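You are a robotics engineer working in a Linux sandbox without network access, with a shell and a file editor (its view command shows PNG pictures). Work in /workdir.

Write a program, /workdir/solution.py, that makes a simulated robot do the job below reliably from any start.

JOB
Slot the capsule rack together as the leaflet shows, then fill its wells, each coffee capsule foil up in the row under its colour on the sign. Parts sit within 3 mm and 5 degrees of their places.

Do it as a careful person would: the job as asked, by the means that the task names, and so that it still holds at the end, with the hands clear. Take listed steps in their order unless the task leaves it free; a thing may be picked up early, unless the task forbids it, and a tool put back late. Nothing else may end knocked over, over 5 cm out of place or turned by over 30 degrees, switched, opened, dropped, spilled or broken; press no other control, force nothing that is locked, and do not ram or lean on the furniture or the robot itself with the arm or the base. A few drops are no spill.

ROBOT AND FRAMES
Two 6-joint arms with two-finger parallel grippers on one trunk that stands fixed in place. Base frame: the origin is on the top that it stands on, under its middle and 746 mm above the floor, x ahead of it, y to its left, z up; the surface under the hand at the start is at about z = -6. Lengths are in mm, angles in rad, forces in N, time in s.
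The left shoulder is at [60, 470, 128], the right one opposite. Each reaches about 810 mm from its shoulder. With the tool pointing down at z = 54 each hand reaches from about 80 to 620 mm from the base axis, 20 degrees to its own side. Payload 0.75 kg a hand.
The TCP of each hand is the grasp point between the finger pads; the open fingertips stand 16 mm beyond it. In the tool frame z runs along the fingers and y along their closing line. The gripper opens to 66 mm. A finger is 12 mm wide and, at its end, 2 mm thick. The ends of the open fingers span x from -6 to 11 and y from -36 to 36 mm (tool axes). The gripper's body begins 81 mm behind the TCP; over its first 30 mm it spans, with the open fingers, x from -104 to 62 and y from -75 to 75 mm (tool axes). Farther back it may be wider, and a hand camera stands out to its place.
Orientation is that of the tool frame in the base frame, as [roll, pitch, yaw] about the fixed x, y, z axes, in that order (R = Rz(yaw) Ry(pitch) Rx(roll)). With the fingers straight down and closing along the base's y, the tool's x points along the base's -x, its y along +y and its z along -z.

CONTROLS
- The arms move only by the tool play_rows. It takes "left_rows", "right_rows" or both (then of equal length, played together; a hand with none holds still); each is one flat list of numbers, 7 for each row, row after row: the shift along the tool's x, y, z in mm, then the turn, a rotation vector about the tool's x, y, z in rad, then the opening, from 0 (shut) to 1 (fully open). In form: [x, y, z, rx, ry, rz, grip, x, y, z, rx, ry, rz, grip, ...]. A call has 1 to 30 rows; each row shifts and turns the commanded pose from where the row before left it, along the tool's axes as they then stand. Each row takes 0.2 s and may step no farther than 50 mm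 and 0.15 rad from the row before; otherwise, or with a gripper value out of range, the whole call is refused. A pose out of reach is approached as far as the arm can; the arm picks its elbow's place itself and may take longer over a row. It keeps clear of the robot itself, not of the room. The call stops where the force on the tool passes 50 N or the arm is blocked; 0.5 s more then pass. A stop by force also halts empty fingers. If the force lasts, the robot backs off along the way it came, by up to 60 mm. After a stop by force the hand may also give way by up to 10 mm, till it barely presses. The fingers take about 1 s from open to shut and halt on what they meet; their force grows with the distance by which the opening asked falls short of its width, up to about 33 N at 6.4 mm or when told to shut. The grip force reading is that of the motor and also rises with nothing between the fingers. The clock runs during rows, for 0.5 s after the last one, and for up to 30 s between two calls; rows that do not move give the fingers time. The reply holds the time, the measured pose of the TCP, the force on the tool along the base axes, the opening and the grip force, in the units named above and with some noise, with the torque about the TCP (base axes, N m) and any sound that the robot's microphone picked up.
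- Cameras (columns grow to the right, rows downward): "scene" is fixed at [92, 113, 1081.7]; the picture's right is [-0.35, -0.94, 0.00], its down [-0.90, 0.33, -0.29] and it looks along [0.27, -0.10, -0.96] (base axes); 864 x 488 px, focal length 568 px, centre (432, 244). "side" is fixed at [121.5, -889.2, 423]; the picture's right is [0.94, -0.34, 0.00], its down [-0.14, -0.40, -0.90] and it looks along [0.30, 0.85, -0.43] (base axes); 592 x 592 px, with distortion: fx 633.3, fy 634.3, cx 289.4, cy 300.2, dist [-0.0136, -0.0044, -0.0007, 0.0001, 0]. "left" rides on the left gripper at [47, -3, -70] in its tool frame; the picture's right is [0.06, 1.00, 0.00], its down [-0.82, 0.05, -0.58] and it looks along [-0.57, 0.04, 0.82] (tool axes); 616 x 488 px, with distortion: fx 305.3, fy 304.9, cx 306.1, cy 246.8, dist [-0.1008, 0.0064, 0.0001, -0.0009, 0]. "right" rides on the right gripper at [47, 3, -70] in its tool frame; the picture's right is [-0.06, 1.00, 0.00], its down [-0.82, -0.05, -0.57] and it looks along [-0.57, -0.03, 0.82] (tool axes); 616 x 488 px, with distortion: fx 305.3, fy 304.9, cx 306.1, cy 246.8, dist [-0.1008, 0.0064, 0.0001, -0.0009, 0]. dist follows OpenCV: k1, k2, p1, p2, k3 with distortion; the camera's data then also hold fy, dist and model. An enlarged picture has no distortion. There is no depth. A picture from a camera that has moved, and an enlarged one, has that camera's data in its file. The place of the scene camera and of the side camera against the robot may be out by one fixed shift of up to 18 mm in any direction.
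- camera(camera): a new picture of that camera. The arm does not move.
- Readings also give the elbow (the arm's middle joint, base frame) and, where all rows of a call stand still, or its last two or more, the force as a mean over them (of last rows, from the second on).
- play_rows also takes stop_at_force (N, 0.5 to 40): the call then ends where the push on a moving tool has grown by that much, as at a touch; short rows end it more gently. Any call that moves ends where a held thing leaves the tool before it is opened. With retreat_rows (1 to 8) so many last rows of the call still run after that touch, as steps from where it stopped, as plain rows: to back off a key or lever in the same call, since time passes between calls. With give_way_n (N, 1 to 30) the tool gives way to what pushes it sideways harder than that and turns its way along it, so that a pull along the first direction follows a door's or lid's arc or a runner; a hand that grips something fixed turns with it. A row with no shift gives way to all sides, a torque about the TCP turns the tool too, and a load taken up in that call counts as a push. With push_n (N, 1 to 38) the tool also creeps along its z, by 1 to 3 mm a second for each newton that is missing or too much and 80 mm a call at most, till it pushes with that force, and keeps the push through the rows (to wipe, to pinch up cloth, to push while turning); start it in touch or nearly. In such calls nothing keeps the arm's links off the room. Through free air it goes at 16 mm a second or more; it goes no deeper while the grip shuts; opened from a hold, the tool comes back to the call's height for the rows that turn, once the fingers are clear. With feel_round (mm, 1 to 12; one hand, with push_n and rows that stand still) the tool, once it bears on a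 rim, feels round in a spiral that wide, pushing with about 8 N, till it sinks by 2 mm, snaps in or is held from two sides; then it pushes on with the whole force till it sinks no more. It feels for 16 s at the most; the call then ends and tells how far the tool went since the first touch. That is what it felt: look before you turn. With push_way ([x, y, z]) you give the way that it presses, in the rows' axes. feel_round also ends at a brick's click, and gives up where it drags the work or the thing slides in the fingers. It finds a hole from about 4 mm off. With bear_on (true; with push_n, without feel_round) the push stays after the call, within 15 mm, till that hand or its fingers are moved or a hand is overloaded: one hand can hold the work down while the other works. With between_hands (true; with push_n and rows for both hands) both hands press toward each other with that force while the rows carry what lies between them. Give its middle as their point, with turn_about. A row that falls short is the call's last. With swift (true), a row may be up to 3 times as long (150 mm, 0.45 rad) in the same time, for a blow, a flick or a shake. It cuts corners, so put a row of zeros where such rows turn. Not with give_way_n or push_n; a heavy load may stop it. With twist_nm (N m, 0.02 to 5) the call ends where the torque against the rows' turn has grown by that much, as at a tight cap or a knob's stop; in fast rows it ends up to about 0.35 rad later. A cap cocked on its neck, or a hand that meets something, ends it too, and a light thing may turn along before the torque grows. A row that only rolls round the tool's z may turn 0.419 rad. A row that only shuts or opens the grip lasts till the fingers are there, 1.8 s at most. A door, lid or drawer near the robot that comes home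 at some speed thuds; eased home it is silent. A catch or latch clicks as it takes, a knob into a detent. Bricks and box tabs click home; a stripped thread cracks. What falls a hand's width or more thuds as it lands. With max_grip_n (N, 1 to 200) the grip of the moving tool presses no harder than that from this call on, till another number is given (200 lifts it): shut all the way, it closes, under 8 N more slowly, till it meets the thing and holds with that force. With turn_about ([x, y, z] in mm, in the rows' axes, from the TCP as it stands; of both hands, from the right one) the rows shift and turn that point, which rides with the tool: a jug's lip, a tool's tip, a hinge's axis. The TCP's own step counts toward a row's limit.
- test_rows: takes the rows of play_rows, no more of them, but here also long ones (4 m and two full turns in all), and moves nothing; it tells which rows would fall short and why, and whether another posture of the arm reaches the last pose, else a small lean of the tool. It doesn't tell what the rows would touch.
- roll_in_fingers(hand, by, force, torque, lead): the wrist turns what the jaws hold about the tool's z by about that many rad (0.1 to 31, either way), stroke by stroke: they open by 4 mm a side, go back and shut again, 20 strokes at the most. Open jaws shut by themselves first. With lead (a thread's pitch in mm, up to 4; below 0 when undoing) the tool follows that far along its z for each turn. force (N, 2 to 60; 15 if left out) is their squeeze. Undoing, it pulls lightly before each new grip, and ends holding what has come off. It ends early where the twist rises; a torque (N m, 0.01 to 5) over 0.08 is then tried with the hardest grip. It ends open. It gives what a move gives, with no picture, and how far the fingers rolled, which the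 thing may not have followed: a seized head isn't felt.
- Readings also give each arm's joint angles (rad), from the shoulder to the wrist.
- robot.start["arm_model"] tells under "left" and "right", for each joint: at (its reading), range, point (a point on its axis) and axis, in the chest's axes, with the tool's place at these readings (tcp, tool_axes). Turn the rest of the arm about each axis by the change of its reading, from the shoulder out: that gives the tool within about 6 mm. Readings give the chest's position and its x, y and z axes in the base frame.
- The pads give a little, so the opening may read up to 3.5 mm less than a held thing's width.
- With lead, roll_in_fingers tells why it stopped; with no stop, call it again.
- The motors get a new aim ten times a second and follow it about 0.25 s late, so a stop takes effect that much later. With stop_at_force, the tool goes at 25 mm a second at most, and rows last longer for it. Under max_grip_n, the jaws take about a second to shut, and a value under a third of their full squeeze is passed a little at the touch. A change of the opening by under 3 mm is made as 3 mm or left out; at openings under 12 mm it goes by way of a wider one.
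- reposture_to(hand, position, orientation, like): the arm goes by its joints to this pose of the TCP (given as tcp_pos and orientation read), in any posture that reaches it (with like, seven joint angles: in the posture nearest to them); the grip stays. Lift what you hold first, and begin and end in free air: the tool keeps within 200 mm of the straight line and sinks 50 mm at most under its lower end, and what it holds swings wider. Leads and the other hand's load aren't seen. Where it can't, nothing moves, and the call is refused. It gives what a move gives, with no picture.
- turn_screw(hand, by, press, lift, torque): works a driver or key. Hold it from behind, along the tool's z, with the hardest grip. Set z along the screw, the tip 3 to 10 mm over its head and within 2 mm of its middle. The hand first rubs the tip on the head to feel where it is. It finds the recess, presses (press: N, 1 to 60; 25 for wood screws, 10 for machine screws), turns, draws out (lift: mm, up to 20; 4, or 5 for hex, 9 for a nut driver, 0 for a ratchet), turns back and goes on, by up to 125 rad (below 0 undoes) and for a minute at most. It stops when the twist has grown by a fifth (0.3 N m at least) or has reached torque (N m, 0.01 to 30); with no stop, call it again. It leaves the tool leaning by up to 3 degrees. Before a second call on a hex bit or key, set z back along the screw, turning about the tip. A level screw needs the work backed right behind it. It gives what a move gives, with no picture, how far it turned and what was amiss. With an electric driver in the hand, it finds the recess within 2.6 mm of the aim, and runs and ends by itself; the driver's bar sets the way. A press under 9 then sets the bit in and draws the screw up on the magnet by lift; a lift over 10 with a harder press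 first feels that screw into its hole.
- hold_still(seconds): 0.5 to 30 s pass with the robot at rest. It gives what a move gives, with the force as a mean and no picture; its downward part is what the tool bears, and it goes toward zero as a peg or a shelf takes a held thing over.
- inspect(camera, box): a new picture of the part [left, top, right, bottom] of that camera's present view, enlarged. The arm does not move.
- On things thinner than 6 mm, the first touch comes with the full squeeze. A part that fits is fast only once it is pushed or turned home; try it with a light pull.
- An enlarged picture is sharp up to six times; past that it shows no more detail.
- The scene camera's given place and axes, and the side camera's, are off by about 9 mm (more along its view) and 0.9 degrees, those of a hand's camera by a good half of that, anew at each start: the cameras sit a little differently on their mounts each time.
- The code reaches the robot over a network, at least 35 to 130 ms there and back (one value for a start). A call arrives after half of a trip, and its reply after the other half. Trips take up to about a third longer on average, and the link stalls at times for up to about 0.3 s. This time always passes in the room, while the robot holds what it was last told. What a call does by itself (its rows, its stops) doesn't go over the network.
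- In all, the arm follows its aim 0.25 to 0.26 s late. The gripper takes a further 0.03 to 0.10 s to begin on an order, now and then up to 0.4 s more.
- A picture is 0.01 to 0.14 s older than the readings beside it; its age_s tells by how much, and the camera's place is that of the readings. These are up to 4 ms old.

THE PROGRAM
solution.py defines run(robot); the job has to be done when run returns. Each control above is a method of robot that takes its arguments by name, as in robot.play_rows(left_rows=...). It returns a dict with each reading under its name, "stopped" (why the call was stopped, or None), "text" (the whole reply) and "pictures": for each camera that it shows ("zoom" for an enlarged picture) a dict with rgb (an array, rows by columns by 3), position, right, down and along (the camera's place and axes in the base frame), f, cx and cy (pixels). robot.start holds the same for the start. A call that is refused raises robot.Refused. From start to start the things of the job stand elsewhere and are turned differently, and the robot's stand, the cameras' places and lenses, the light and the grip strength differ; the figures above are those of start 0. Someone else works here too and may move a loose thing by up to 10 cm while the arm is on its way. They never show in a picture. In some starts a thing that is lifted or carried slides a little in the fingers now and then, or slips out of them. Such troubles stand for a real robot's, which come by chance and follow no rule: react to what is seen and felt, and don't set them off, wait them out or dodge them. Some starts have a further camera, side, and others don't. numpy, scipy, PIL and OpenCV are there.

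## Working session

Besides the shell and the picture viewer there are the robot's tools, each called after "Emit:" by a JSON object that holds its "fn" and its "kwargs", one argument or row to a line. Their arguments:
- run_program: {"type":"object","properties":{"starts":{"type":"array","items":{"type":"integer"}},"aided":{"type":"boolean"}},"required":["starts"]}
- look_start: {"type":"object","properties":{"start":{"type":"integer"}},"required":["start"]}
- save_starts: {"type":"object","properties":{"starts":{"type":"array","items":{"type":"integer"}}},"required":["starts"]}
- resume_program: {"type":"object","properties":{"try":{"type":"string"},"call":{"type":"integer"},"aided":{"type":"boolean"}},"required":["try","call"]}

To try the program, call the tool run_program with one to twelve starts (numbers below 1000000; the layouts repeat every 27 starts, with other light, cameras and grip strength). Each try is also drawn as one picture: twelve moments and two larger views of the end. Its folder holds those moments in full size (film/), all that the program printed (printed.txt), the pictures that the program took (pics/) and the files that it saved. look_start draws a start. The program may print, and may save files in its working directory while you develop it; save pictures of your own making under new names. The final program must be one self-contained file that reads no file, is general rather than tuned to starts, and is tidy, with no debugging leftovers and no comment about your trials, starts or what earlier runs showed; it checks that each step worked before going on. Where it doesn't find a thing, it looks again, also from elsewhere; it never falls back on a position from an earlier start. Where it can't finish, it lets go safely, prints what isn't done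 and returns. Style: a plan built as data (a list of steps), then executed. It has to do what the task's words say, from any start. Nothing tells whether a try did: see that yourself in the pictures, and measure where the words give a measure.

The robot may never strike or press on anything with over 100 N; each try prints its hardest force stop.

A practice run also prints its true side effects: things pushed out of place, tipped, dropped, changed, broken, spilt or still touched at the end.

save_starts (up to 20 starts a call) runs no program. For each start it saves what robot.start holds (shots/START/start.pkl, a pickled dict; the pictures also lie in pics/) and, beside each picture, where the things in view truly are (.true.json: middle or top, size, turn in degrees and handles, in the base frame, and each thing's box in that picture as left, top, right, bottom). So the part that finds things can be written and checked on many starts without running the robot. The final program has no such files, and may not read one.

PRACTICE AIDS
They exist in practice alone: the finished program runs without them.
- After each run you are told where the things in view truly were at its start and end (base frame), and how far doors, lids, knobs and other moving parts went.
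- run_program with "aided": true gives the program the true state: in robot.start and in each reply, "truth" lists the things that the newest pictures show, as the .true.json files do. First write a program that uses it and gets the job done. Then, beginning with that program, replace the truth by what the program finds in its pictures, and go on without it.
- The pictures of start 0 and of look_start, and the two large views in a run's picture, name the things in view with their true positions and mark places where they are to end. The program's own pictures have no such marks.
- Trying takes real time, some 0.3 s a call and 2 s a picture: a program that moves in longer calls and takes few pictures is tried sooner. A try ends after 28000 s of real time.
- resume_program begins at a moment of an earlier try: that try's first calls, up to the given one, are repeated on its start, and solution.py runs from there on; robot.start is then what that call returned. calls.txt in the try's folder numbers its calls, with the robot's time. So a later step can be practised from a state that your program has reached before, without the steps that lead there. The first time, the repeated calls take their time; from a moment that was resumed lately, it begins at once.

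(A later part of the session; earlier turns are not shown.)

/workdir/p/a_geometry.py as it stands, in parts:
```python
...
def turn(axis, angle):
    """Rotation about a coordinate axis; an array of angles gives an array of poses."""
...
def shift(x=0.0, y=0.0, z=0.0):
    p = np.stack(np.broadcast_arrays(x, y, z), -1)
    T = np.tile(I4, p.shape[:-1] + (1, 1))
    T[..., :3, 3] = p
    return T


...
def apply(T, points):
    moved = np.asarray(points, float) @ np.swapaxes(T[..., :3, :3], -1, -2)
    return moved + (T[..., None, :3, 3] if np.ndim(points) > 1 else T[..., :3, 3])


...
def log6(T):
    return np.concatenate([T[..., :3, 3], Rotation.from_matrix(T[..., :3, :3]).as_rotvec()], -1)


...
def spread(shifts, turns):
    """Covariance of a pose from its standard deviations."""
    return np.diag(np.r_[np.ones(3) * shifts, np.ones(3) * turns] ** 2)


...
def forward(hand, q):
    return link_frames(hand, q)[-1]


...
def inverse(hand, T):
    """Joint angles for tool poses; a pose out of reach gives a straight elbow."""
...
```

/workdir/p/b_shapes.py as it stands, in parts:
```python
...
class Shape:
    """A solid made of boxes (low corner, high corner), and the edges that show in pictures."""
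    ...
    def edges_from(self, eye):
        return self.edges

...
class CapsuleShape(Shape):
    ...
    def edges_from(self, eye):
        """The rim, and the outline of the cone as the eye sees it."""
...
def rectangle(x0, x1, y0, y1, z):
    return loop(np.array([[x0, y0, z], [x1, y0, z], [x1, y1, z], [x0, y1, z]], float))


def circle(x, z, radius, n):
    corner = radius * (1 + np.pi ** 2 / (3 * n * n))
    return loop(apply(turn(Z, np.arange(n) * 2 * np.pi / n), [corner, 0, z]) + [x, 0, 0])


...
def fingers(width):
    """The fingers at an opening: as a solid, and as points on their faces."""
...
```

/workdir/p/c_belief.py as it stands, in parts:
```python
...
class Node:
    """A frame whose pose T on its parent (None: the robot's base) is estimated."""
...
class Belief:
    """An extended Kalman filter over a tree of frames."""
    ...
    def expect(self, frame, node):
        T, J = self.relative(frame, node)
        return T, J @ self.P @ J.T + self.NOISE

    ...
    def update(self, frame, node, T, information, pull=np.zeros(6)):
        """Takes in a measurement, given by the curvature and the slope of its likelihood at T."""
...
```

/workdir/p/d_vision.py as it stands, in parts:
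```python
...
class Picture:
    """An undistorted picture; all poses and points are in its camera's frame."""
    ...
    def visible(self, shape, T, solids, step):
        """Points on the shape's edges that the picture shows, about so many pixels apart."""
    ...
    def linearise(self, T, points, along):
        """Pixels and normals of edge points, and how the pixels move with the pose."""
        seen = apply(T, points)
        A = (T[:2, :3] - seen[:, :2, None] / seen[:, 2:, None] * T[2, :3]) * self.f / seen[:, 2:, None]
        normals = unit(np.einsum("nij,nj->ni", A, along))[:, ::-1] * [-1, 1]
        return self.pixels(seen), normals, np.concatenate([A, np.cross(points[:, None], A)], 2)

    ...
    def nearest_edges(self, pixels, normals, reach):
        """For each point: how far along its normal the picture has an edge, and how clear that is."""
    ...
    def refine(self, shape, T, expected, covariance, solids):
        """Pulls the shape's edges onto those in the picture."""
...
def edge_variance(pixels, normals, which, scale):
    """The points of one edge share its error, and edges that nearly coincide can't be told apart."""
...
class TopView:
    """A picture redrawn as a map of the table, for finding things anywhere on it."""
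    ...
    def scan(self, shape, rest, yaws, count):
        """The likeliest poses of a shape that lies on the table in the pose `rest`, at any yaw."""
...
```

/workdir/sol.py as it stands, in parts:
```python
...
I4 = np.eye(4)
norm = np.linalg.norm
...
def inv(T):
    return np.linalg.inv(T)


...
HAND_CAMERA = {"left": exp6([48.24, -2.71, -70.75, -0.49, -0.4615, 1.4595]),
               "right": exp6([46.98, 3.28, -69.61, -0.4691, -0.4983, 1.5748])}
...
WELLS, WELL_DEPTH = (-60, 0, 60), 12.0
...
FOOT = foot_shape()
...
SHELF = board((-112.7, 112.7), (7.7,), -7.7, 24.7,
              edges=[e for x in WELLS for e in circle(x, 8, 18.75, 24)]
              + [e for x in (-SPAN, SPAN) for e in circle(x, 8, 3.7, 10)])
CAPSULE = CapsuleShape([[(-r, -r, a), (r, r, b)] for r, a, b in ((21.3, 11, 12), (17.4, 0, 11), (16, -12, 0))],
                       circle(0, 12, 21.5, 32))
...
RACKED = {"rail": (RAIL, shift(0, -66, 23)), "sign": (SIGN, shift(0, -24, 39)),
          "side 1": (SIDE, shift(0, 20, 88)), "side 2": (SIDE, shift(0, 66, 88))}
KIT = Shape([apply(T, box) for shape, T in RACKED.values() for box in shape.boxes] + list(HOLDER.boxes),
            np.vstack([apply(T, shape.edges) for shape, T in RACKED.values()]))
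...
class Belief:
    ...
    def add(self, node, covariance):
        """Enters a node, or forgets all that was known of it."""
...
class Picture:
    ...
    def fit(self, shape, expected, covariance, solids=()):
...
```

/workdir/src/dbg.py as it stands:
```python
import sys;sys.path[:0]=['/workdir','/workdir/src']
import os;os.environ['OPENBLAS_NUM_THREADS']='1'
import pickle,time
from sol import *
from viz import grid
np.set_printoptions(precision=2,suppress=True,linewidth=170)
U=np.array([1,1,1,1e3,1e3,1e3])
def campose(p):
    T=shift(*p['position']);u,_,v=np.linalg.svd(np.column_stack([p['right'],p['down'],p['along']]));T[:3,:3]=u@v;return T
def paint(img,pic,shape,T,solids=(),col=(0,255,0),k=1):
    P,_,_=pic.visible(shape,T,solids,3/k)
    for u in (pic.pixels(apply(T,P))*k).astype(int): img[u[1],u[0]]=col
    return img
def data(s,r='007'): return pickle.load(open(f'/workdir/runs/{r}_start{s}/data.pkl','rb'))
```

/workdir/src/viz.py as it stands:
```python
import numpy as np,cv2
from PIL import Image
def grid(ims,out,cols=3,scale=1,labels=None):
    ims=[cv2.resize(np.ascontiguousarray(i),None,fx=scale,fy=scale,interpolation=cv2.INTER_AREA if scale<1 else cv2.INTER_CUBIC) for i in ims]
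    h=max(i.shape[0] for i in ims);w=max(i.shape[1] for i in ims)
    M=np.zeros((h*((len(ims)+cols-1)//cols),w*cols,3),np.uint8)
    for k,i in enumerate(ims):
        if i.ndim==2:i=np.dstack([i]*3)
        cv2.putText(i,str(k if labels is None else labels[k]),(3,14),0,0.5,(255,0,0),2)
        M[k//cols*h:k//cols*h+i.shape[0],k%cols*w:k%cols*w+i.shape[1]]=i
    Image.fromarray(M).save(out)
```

View /workdir/v/a.png

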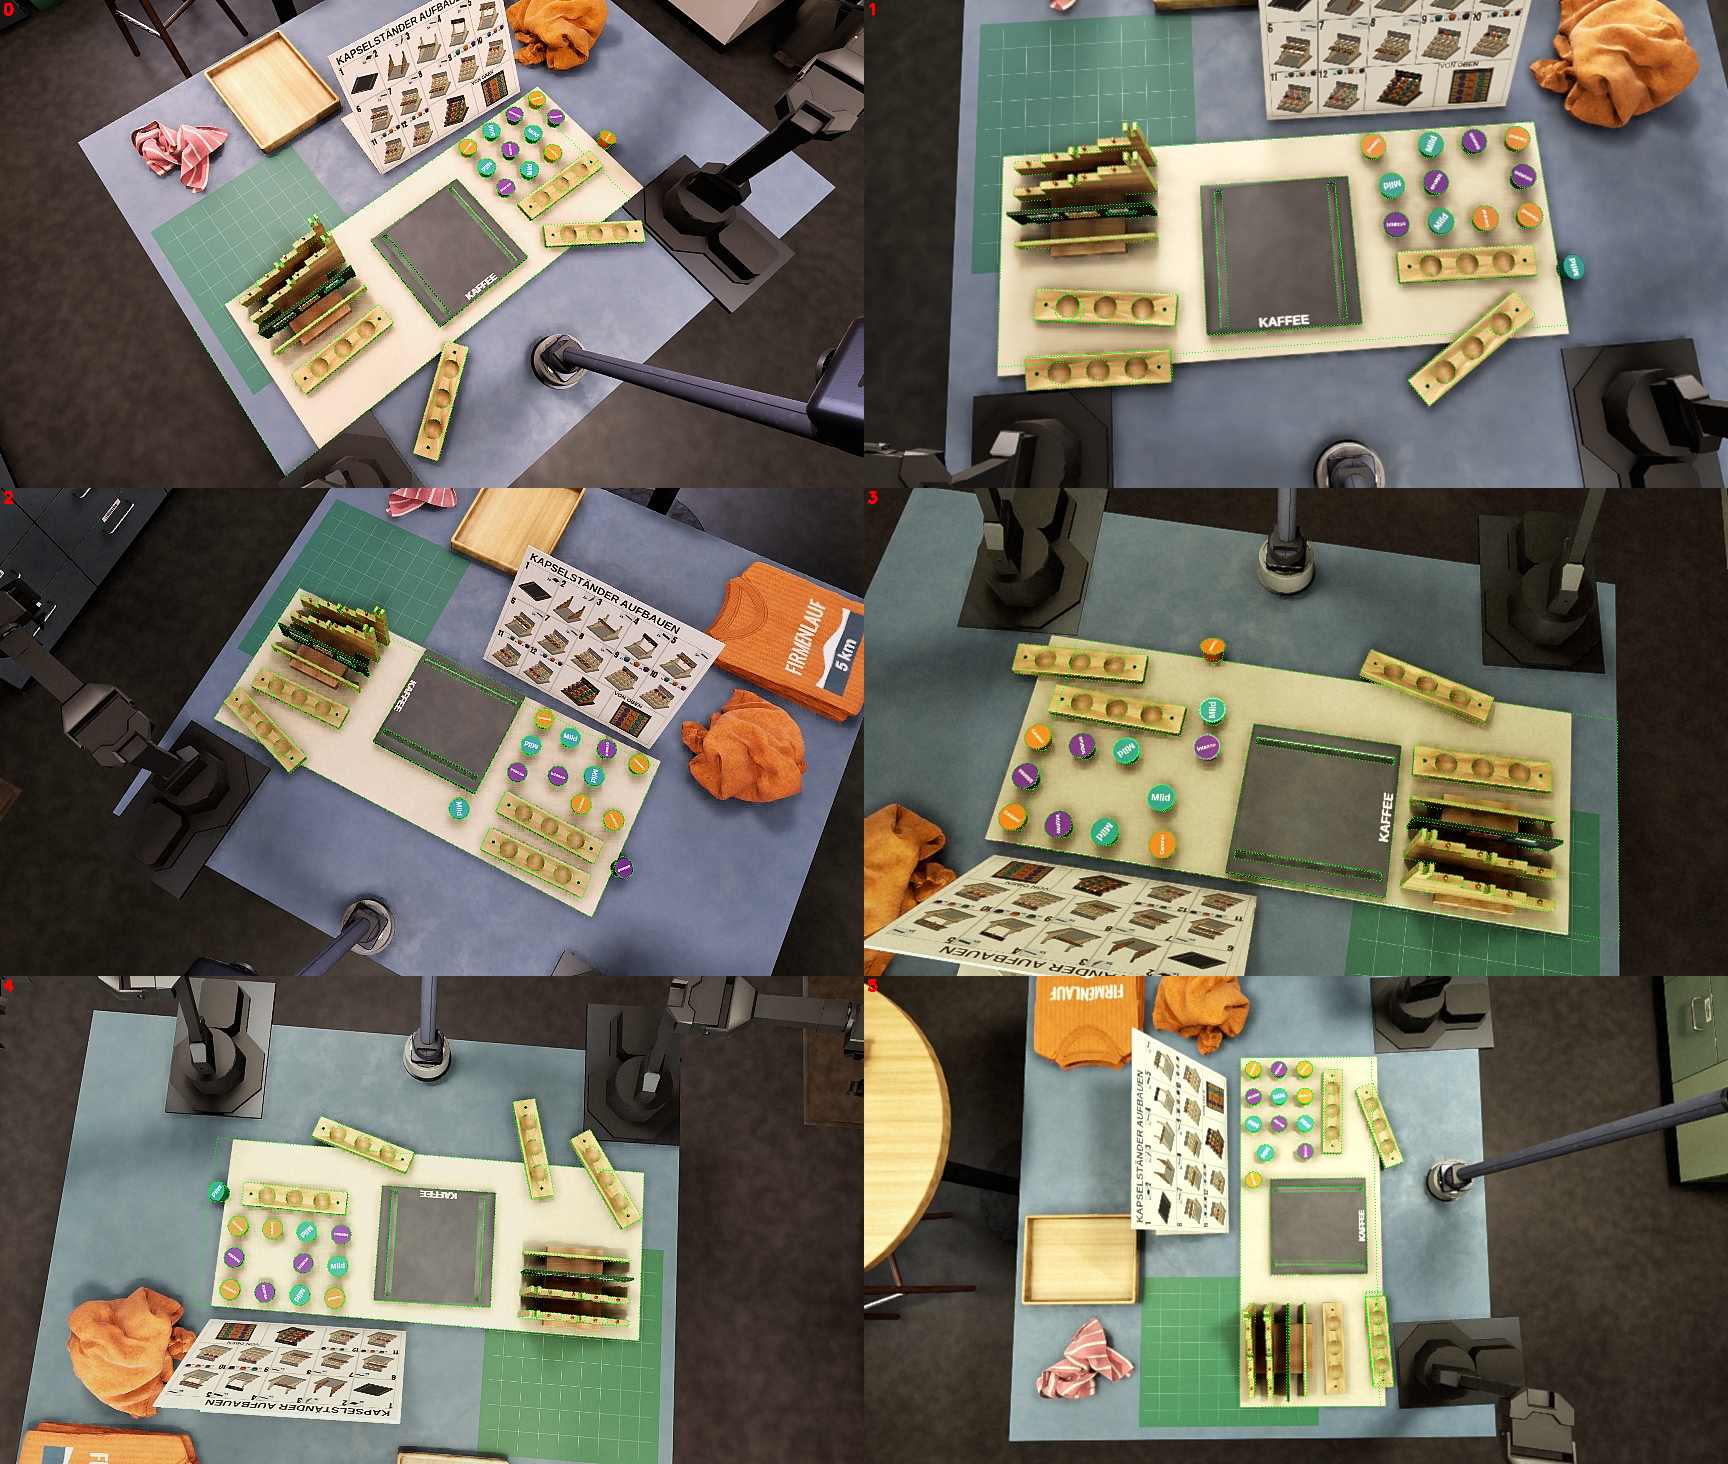

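```bash
cd /workdir && cat >> src/dbg.py <<'E'
def shapefit(model,g,views,sigs=(4,3,2,1.5,1,1,.7,.7),prior=3.0):
    """views: dict(pic,T,cov,solids)"""
    g=np.array(g,float);g0=g.copy()
    for sig in sigs:
        sh=model(g);ds=[model(g+0.01*e) for e in np.eye(len(g))]
        H=np.eye(len(g))/prior**2;b=(g0-g)/prior**2
        for v in views:
            pic=v['pic'];v.setdefault('T0',v['T']);so=v.get('solids',())
            f=pic.refine(sh,v['T'],v['T0'],v['cov'],so);v['T']=f.T;v['score']=f.score
            if not f.count: continue
            eye=inv(f.T)[:3,3];E=sh.edges_from(eye);dE=np.array([(d.edges_from(eye)-E)/.01 for d in ds])
            P,A,e=pic.visible(sh,f.T,so,5);t=(norm(P-E[e,0],axis=1)/norm(E[e,1]-E[e,0],axis=1))[:,None]
            u,n,J=pic.linearise(f.T,P,A);J=np.einsum('ni,nij->nj',n,J);r,q=pic.nearest_edges(u,n,sig)
            Jg=np.einsum('nj,gnj->ng',J[:,:3],dE[:,e,0]*(1-t)+dE[:,e,1]*t)
            w=q/edge_variance(u,n,e,norm(J[:,:3],axis=1))/(1+(r/sig)**2)**2
            Ai=np.linalg.inv((J.T*w)@J+np.linalg.inv(v['cov']));C=(Jg.T*w)@J
            H+=(Jg.T*w)@Jg-C@Ai@C.T;b+=(Jg.T*w)@r-C@Ai@((J.T*w)@r-np.linalg.inv(v['cov'])@log6(inv(v['T0'])@f.T))
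        g=g+np.linalg.solve(H,b)
    return g,np.sqrt(np.diag(np.linalg.inv(H))),np.array([v['score'] for v in views])
def truths(S):
    TR={}
    for t in S['truth']: TR.setdefault(t['name'],[]).append(shift(*t['centre'])@turn(Z,np.radians(t['yaw'])))
    return TR
def own(h,w=66): return [(inv(HAND_CAMERA[h]),fingers(w)[0]),(inv(HAND_CAMERA[h]),fingers(max(w-10,0))[0])]
E
cat > t11.py <<'E'
import sys;sys.path.insert(0,'/workdir/src')
from dbg import *
mat=lambda g:Shape([[(-g[0],-g[1],-8),(g[0],g[1],0)]],rectangle(-g[0],g[0],-g[1],g[1],0))
for s in (3,6,9,12,29,35):
    D,L,S=data(s);p=[d for d in D if d['tag']=='all'][0]['p'];TR=truths(S)
    b=Belief();cam=b.add(Node('scene',None,campose(p)),spread(15,.012));pic=Picture(cam,p)
    K=TR['flavour sign'][0]@inv(RACKED['sign'][1])
    for sh,T in ((FOOT,TR['slate foot'][0]),(KIT,K),(SHELF,TR['capsule shelf'][-1])):
        n=b.add(Node('',None,T),spread(.3,[.001,.001,.005]));f=pic.fit(sh,*b.expect(cam,n));b.update(cam,n,f.T,f.information,f.pull)
    tv=TopView(pic,K[2,3]);g=[186,438];T=tv.scan(mat(g),I4,np.arange(-.3,.3,.01),1)[0]
    V=[dict(pic=pic,T=inv(cam.T)@T,cov=spread([5,5,.3],[.0005,.0005,.01]))]
    print(s,shapefit(mat,g,V,(5,5,4,3,2,1,1),10),log6(inv(cam.T@V[0]['T'])@K)*U,log6(inv(campose(p))@cam.T)*U)
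D,L,S=data(3,'005');TR=truths(S);K=TR['flavour sign'][0]@inv(RACKED['sign'][1]);CAL=pickle.load(open('v/cal.pkl','rb'))
def cam(d):
    h=d['cam'];o,M=CAL['005_start3',h];return forward(h,inverse(h,campose(d['p'])@inv(HAND_CAMERA[h]))+o)@M
def kit(g):
    R=[(sh,T@shift(0,g[4+i],0)) for i,(sh,T) in enumerate(RACKED.values())]
    return Shape([apply(T,bx) for sh,T in R for bx in sh.boxes]+[[(-g[0],g[1],0),(g[0],g[2],g[3])]],np.vstack([apply(T,sh.edges) for sh,T in R]+[rectangle(-g[0],g[0],g[1],g[2],g[3])]))
V=[];ims=[]
for d in D[27:48]:
    pic=Picture(None,d['p']);f=pic.fit(KIT,inv(cam(d))@K,spread(4,.01),own('left'));V.append(dict(pic=pic,T=f.T,cov=spread(4,.01),solids=own('left'),d=d))
r=shapefit(kit,[60,-85,90,20,0,0,0,0],V,(8,8,6,4,3,2,1,1));print(r)
for v in V[0:21:9]: ims.append(paint(v['d']['p']['rgb'].copy(),v['pic'],kit(r[0]),v['T'],own('left')))
D,L,S=data(3,'006')
for d in D[10:14]:
    pic=Picture(None,d['p']);img=d['p']['rgb'].copy()
    for sh,T in [(SHELF,T) for T in TR['capsule shelf']]+[(CAPSULE,T) for T in TR['coffee capsule']]:
        f=pic.fit(sh,inv(cam(d))@T,spread(4,.03),own('right'))
        if f.count:
            print('%.2f'%f.score,log6(inv(T)@cam(d)@f.T)*U);paint(img,pic,sh,f.T,own('right'))
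            if sh is SHELF: paint(img,pic,Shape([[(0,0,0),(1,1,1)]],[e for x in WELLS for e in circle(x,8-12,18.75,24)]),f.T,col=(255,0,0))
    ims.append(img)
grid(ims[:3]+ims[4:],'v/a.png',3)
E
python t11.py
```

```text
3 (array([184.54, 436.14]), array([0.25, 0.42]), array([0.84])) [   84.65   286.84     0.02    -0.03    -0.03 -1569.  ] [ 1.48  3.59 -1.   -3.16 -7.09  0.02]
6 (array([184.76, 438.16]), array([0.2 , 0.31]), array([0.75])) [   85.04   330.67    -0.02    -0.01     0.02 -1566.79] [  2.56   6.09 -11.42 -17.92  10.85  -2.09]
9 (array([184.6 , 441.13]), array([0.25, 0.35]), array([0.76])) [   84.76   327.71     0.06     0.02    -0.   -1578.41] [ -7.88  -1.24 -11.88  -9.04 -10.65   6.  ]
12 (array([185.2 , 438.14]), array([0.2 , 0.35]), array([0.79])) [   83.55   331.48     0.02     0.02    -0.05 -1571.68] [  5.06   2.49 -14.45   3.65   9.93 -13.52]
29 (array([184.45, 433.8 ]), array([0.23, 0.4 ]), array([0.81])) [   84.26   286.28     0.04     0.01     0.   -1568.43] [ -6.02   5.23 -19.46 -12.1   12.05  14.26]
35 (array([184.35, 432.34]), array([0.28, 0.46]), array([0.78])) [   84.74   284.76    -0.02    -0.03    -0.01 -1562.99] [-16.85   4.75   0.36  -0.55  -0.58   8.52]
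(array([ 60.05, -85.29,  93.61,  19.63,  -0.17,  -0.32,  -0.14,  -0.21]), array([0.03, 0.71, 0.71, 0.07, 0.71, 0.71, 0.71, 0.71]), array([0.87, 0.72, 0.81, 0.88, 0.81, 0.8 , 0.87, 0.83, 0.83, 0.84, 0.77, 0.75, 0.85, 0.81, 0.77, 0.81, 0.71, 0.8 , 0.84, 0.72, 0.72]))
0.74 [  0.82   0.41  -0.13 -10.56   9.68   4.67]
0.36 [  1.21  -0.77  -2.35  -4.89 109.9   -5.23]
0.58 [ 0.67  0.18 -1.34 -3.11 -7.23  4.78]
0.77 [ 0.35  0.24  0.07  8.21 50.94 -3.54]
0.68 [  0.79   0.13  -0.53 -77.76  -3.15   4.57]
0.83 [  2.54  -0.    -0.06  13.32 -41.23   2.83]
0.97 [ 0.66  0.05 -0.46 -5.57  9.37 -0.92]
0.84 [-0.07  0.91  0.69 -9.07  0.64  3.98]
0.61 [ -0.31  -0.07   0.53 -12.62  37.04   0.02]
0.62 [-0.72  0.84  0.52 10.76 33.31  0.96]
```

View /workdir/v/a.png

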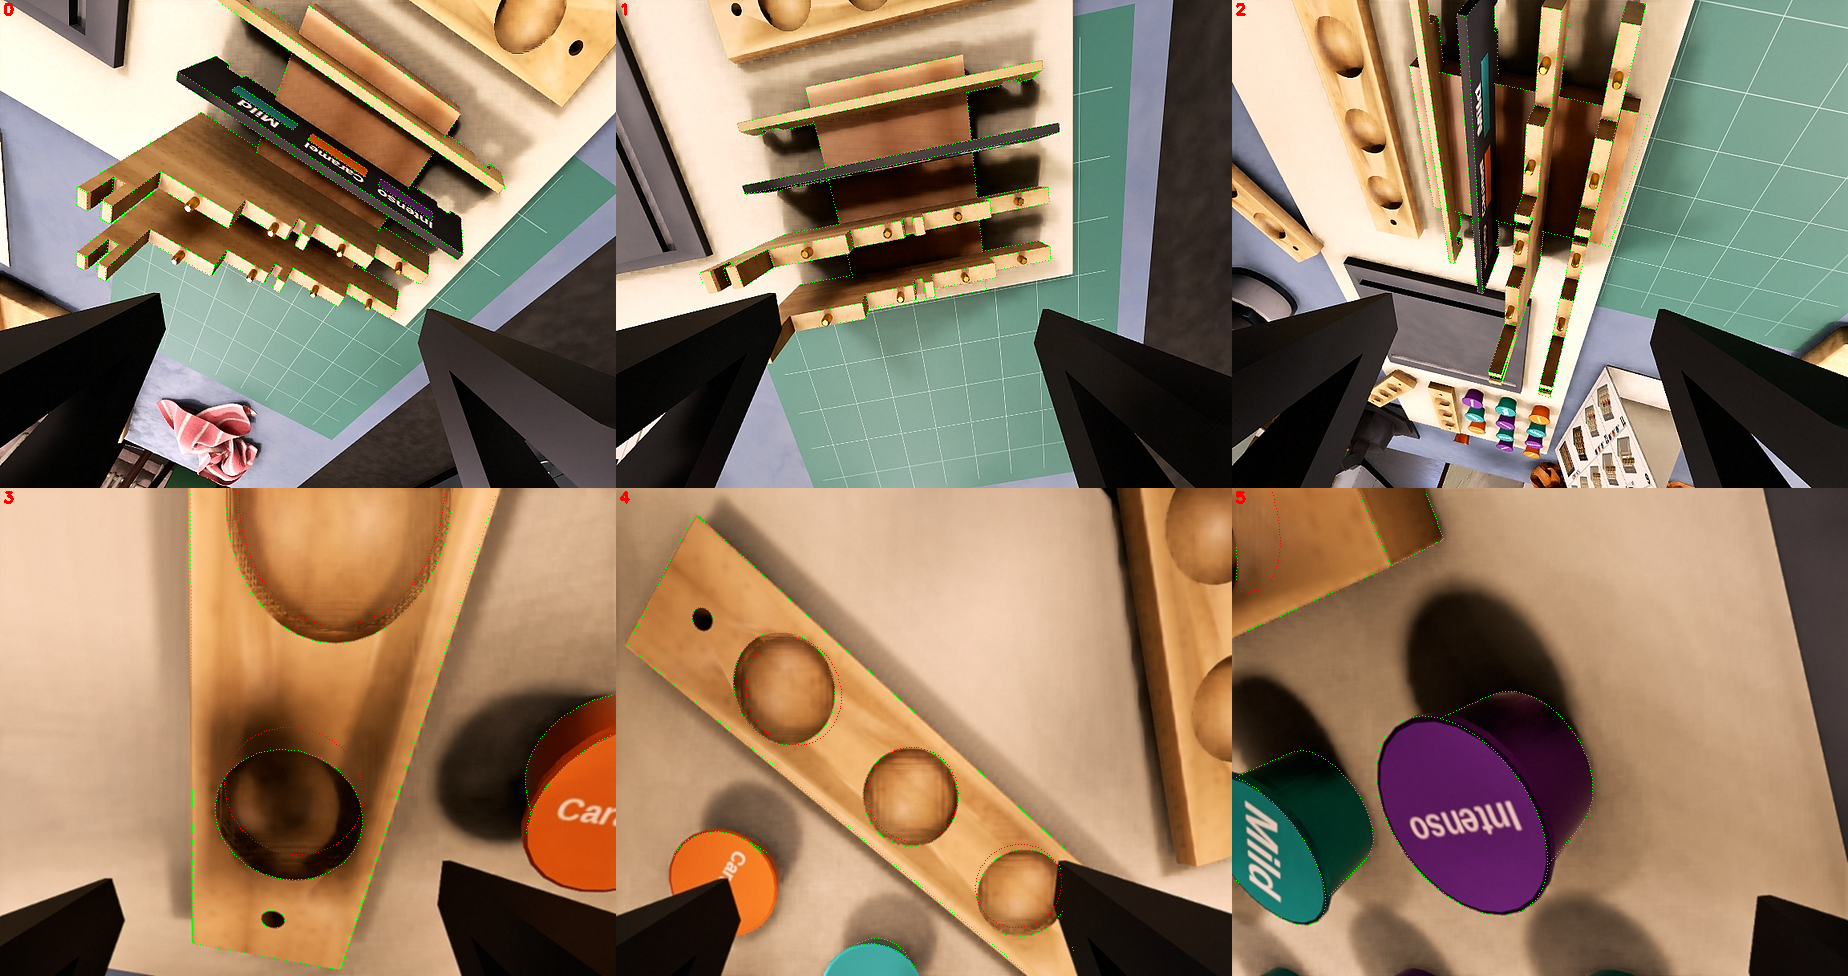

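```bash
cd /workdir && cat > t12.py <<'E'
import sys;sys.path.insert(0,'/workdir/src')
from dbg import *
np.set_printoptions(precision=1,formatter={'float':lambda x:'%5.1f'%x})
D,L,S=data(3);D=[d for d in D if d['tag']=='step'][1::2]
Q=np.array([inverse('right',campose(d['p'])@inv(HAND_CAMERA['right'])) for d in D]);C=np.array([inverse('right',d['cmd']) for d in D])
for i in range(1,len(Q)): print((Q[i]-Q[i-1])*1e3,(C[i]-Q[i])*1e3)
print(L['right'][-1][2]['text'])
print({k:(v if k!='rgb' else 0) for k,v in S['pictures']['left'].items()})
E
python t12.py
```

```text
[ -0.9   0.3  -0.4  -1.9  -9.1  -0.1] [ -2.0 -16.7  -5.6 -10.4  -0.6   0.7]
[ -0.8  -1.0   1.0 -12.4  -3.2  -1.0] [ -4.2 -18.7  -9.6  -1.0  -0.4  -1.3]
[ -1.7   0.6  -6.8  -1.3   1.6  -1.9] [ -5.5 -22.3  -5.8  -2.7  -5.0  -2.3]
[ -4.9  -0.0   0.0  -1.5  -4.8  -5.4] [ -3.7 -25.3  -8.8  -4.2  -3.2   0.0]
[ -3.6  -0.1  -0.9  -1.5   0.7  -3.4] [ -3.1 -28.2 -10.9  -5.8  -6.8   0.4]
[ -3.6  -0.1  -4.6  -2.6  -4.5  -2.8] [ -2.5 -31.2  -9.3  -6.1  -5.4   0.2]
[ -3.6  -0.1  -1.4  -2.1  -0.9  -3.1] [ -1.9 -34.1 -10.9  -7.0  -7.4   0.3]
[ -2.9  -0.3  -1.0  -3.0  -6.0  -1.3] [ -1.9 -36.8 -12.9  -7.0  -4.4  -1.5]
[ -2.6  -2.4  -3.5  -3.3  -1.0  -1.2] [ -2.3 -37.4 -12.3  -6.7  -6.4  -3.3]
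[ -2.5  -2.7  -4.5  -6.1  -3.1  -2.0] [ -2.9 -37.7 -10.9  -3.6  -6.3  -4.2]
[ -2.9  -0.7  -4.1  -2.9  -2.2  -2.0] [ -3.0 -40.0  -9.8  -3.7  -7.0  -5.2]
[ -3.1  -1.6  -5.6  -3.2  -0.8  -2.6] [ -2.9 -41.4  -7.1  -3.6  -9.2  -5.6]
[ -2.7  -5.7  -1.1  -4.8  -5.9  -2.2] [ -3.2 -38.7  -9.0  -1.8  -6.3  -6.4]
[  0.5   0.4  -0.6   1.6  -1.2   0.3] [ -0.8 -36.1  -5.4  -0.3  -2.1  -3.7]
[  0.7  -0.8   0.2   2.0   0.1  -0.3] [  1.6 -32.3  -2.5   0.7   0.8  -0.4]
[  2.9  -0.1   0.8   0.9   0.8   2.0] [  1.7 -29.2  -0.3   2.8   3.1   0.6]
[  2.5   1.3  -2.1   2.5   4.7   0.9] [  2.2 -27.5   4.8   3.3   1.4   2.7]
[  3.7  -0.7   7.9   7.2   5.0   2.6] [  1.5 -23.8  -0.1  -0.9  -0.6   3.2]
[  2.3   0.2  -0.0   2.6   0.6   1.9] [  2.1 -20.9   2.9  -0.5   1.8   4.3]
[  3.0  -0.2   5.2   4.0   1.8   2.1] [  2.1 -17.7   0.6  -1.5   3.0   5.2]
[  3.2   0.2   6.2   3.3  -0.3   2.0] [  1.9 -14.9  -2.6  -1.8   6.3   6.2]
[  1.6   0.3   0.2   5.4  10.9  -0.0] [  3.3 -12.2   0.3  -4.1  -1.6   9.2]
[  7.6  -1.1   4.5  -1.9  -0.3  14.6] [ -1.3  -8.1  -1.2   0.8   1.7  -2.4]
[  0.3   1.1   0.7   6.1   0.2   0.1] [  1.4  -6.2   1.1  -2.3   4.5   0.5]
[  5.5   2.7   1.5  -0.6   7.8   5.1] [ -1.1  -5.9   2.6   1.3  -0.3  -1.6]
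[  1.2   4.1   1.2   6.3   3.7   0.3] [  0.7  -7.0   4.3  -2.0  -1.0   1.0]
[  2.0   1.5  12.6   6.8  -0.4   0.7] [  1.7  -5.5  -5.3  -5.9   2.3   3.3]
[  1.9   4.6  -0.9  -0.4   2.0   1.5] [  2.8  -7.1  -1.4  -2.4   3.3   4.8]
[  3.4   1.7   2.6   4.2   0.2   3.7] [  2.4  -5.8  -1.0  -3.6   6.1   4.1]
time: 226.3
left_tcp_pos: [213.6, 468.6, 344.4]
left_orientation: [-3.141, 0.166, -3.14]
left_force: [1.6, -2.0, -3.4]
left_mean force: [1.68, -1.62, -3.85]
left_ft_torque: [0.02, -0.2, 0.03]
left_gripper_width: 66.0
left_grip_force: 0.0
left_joint angles: [0.014, -0.682, 0.0, 1.758, -0.003, 1.902, 0.014]
left_elbow: [-83.0, 471.8, 397.8]
right_tcp_pos: [299.6, -59.6, 166.0]
right_orientation: [-2.871, 0.239, -1.237]
right_force: [0.5, 0.6, 3.6]
right_mean force: [1.18, 0.55, 3.02]
right_ft_torque: [0.02, 0.02, -0.02]
right_gripper_width: 65.4
right_grip_force: 0.0
right_joint angles: [1.042, 0.176, 0.0, 1.595, -0.002, 1.011, -0.829]
right_elbow: [116.1, -374.0, 412.9]
right joints allow a turn about the tool's z of: [3.84, -2.094]
chest position: [0.1, 0.1, 127.8]
chest axes: [[1.0, 0.0, 0.0], [0.0, 1.0, 0.0], [0.0, 0.0, 1.0]]
{'position': array([297.5,  78.0, 316.5]), 'right': array([ -0.1,   1.0,   0.0]), 'down': array([  0.8,   0.0,   0.6]), 'along': array([  0.6,   0.0,  -0.8]), 'f': 305.3, 'cx': 306.1, 'cy': 246.8, 'fy': 304.9, 'dist': array([ -0.1,   0.0,   0.0,  -0.0,   0.0]), 'model': 'radial', 'age_s': 0.017, 'rgb': 0}
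```

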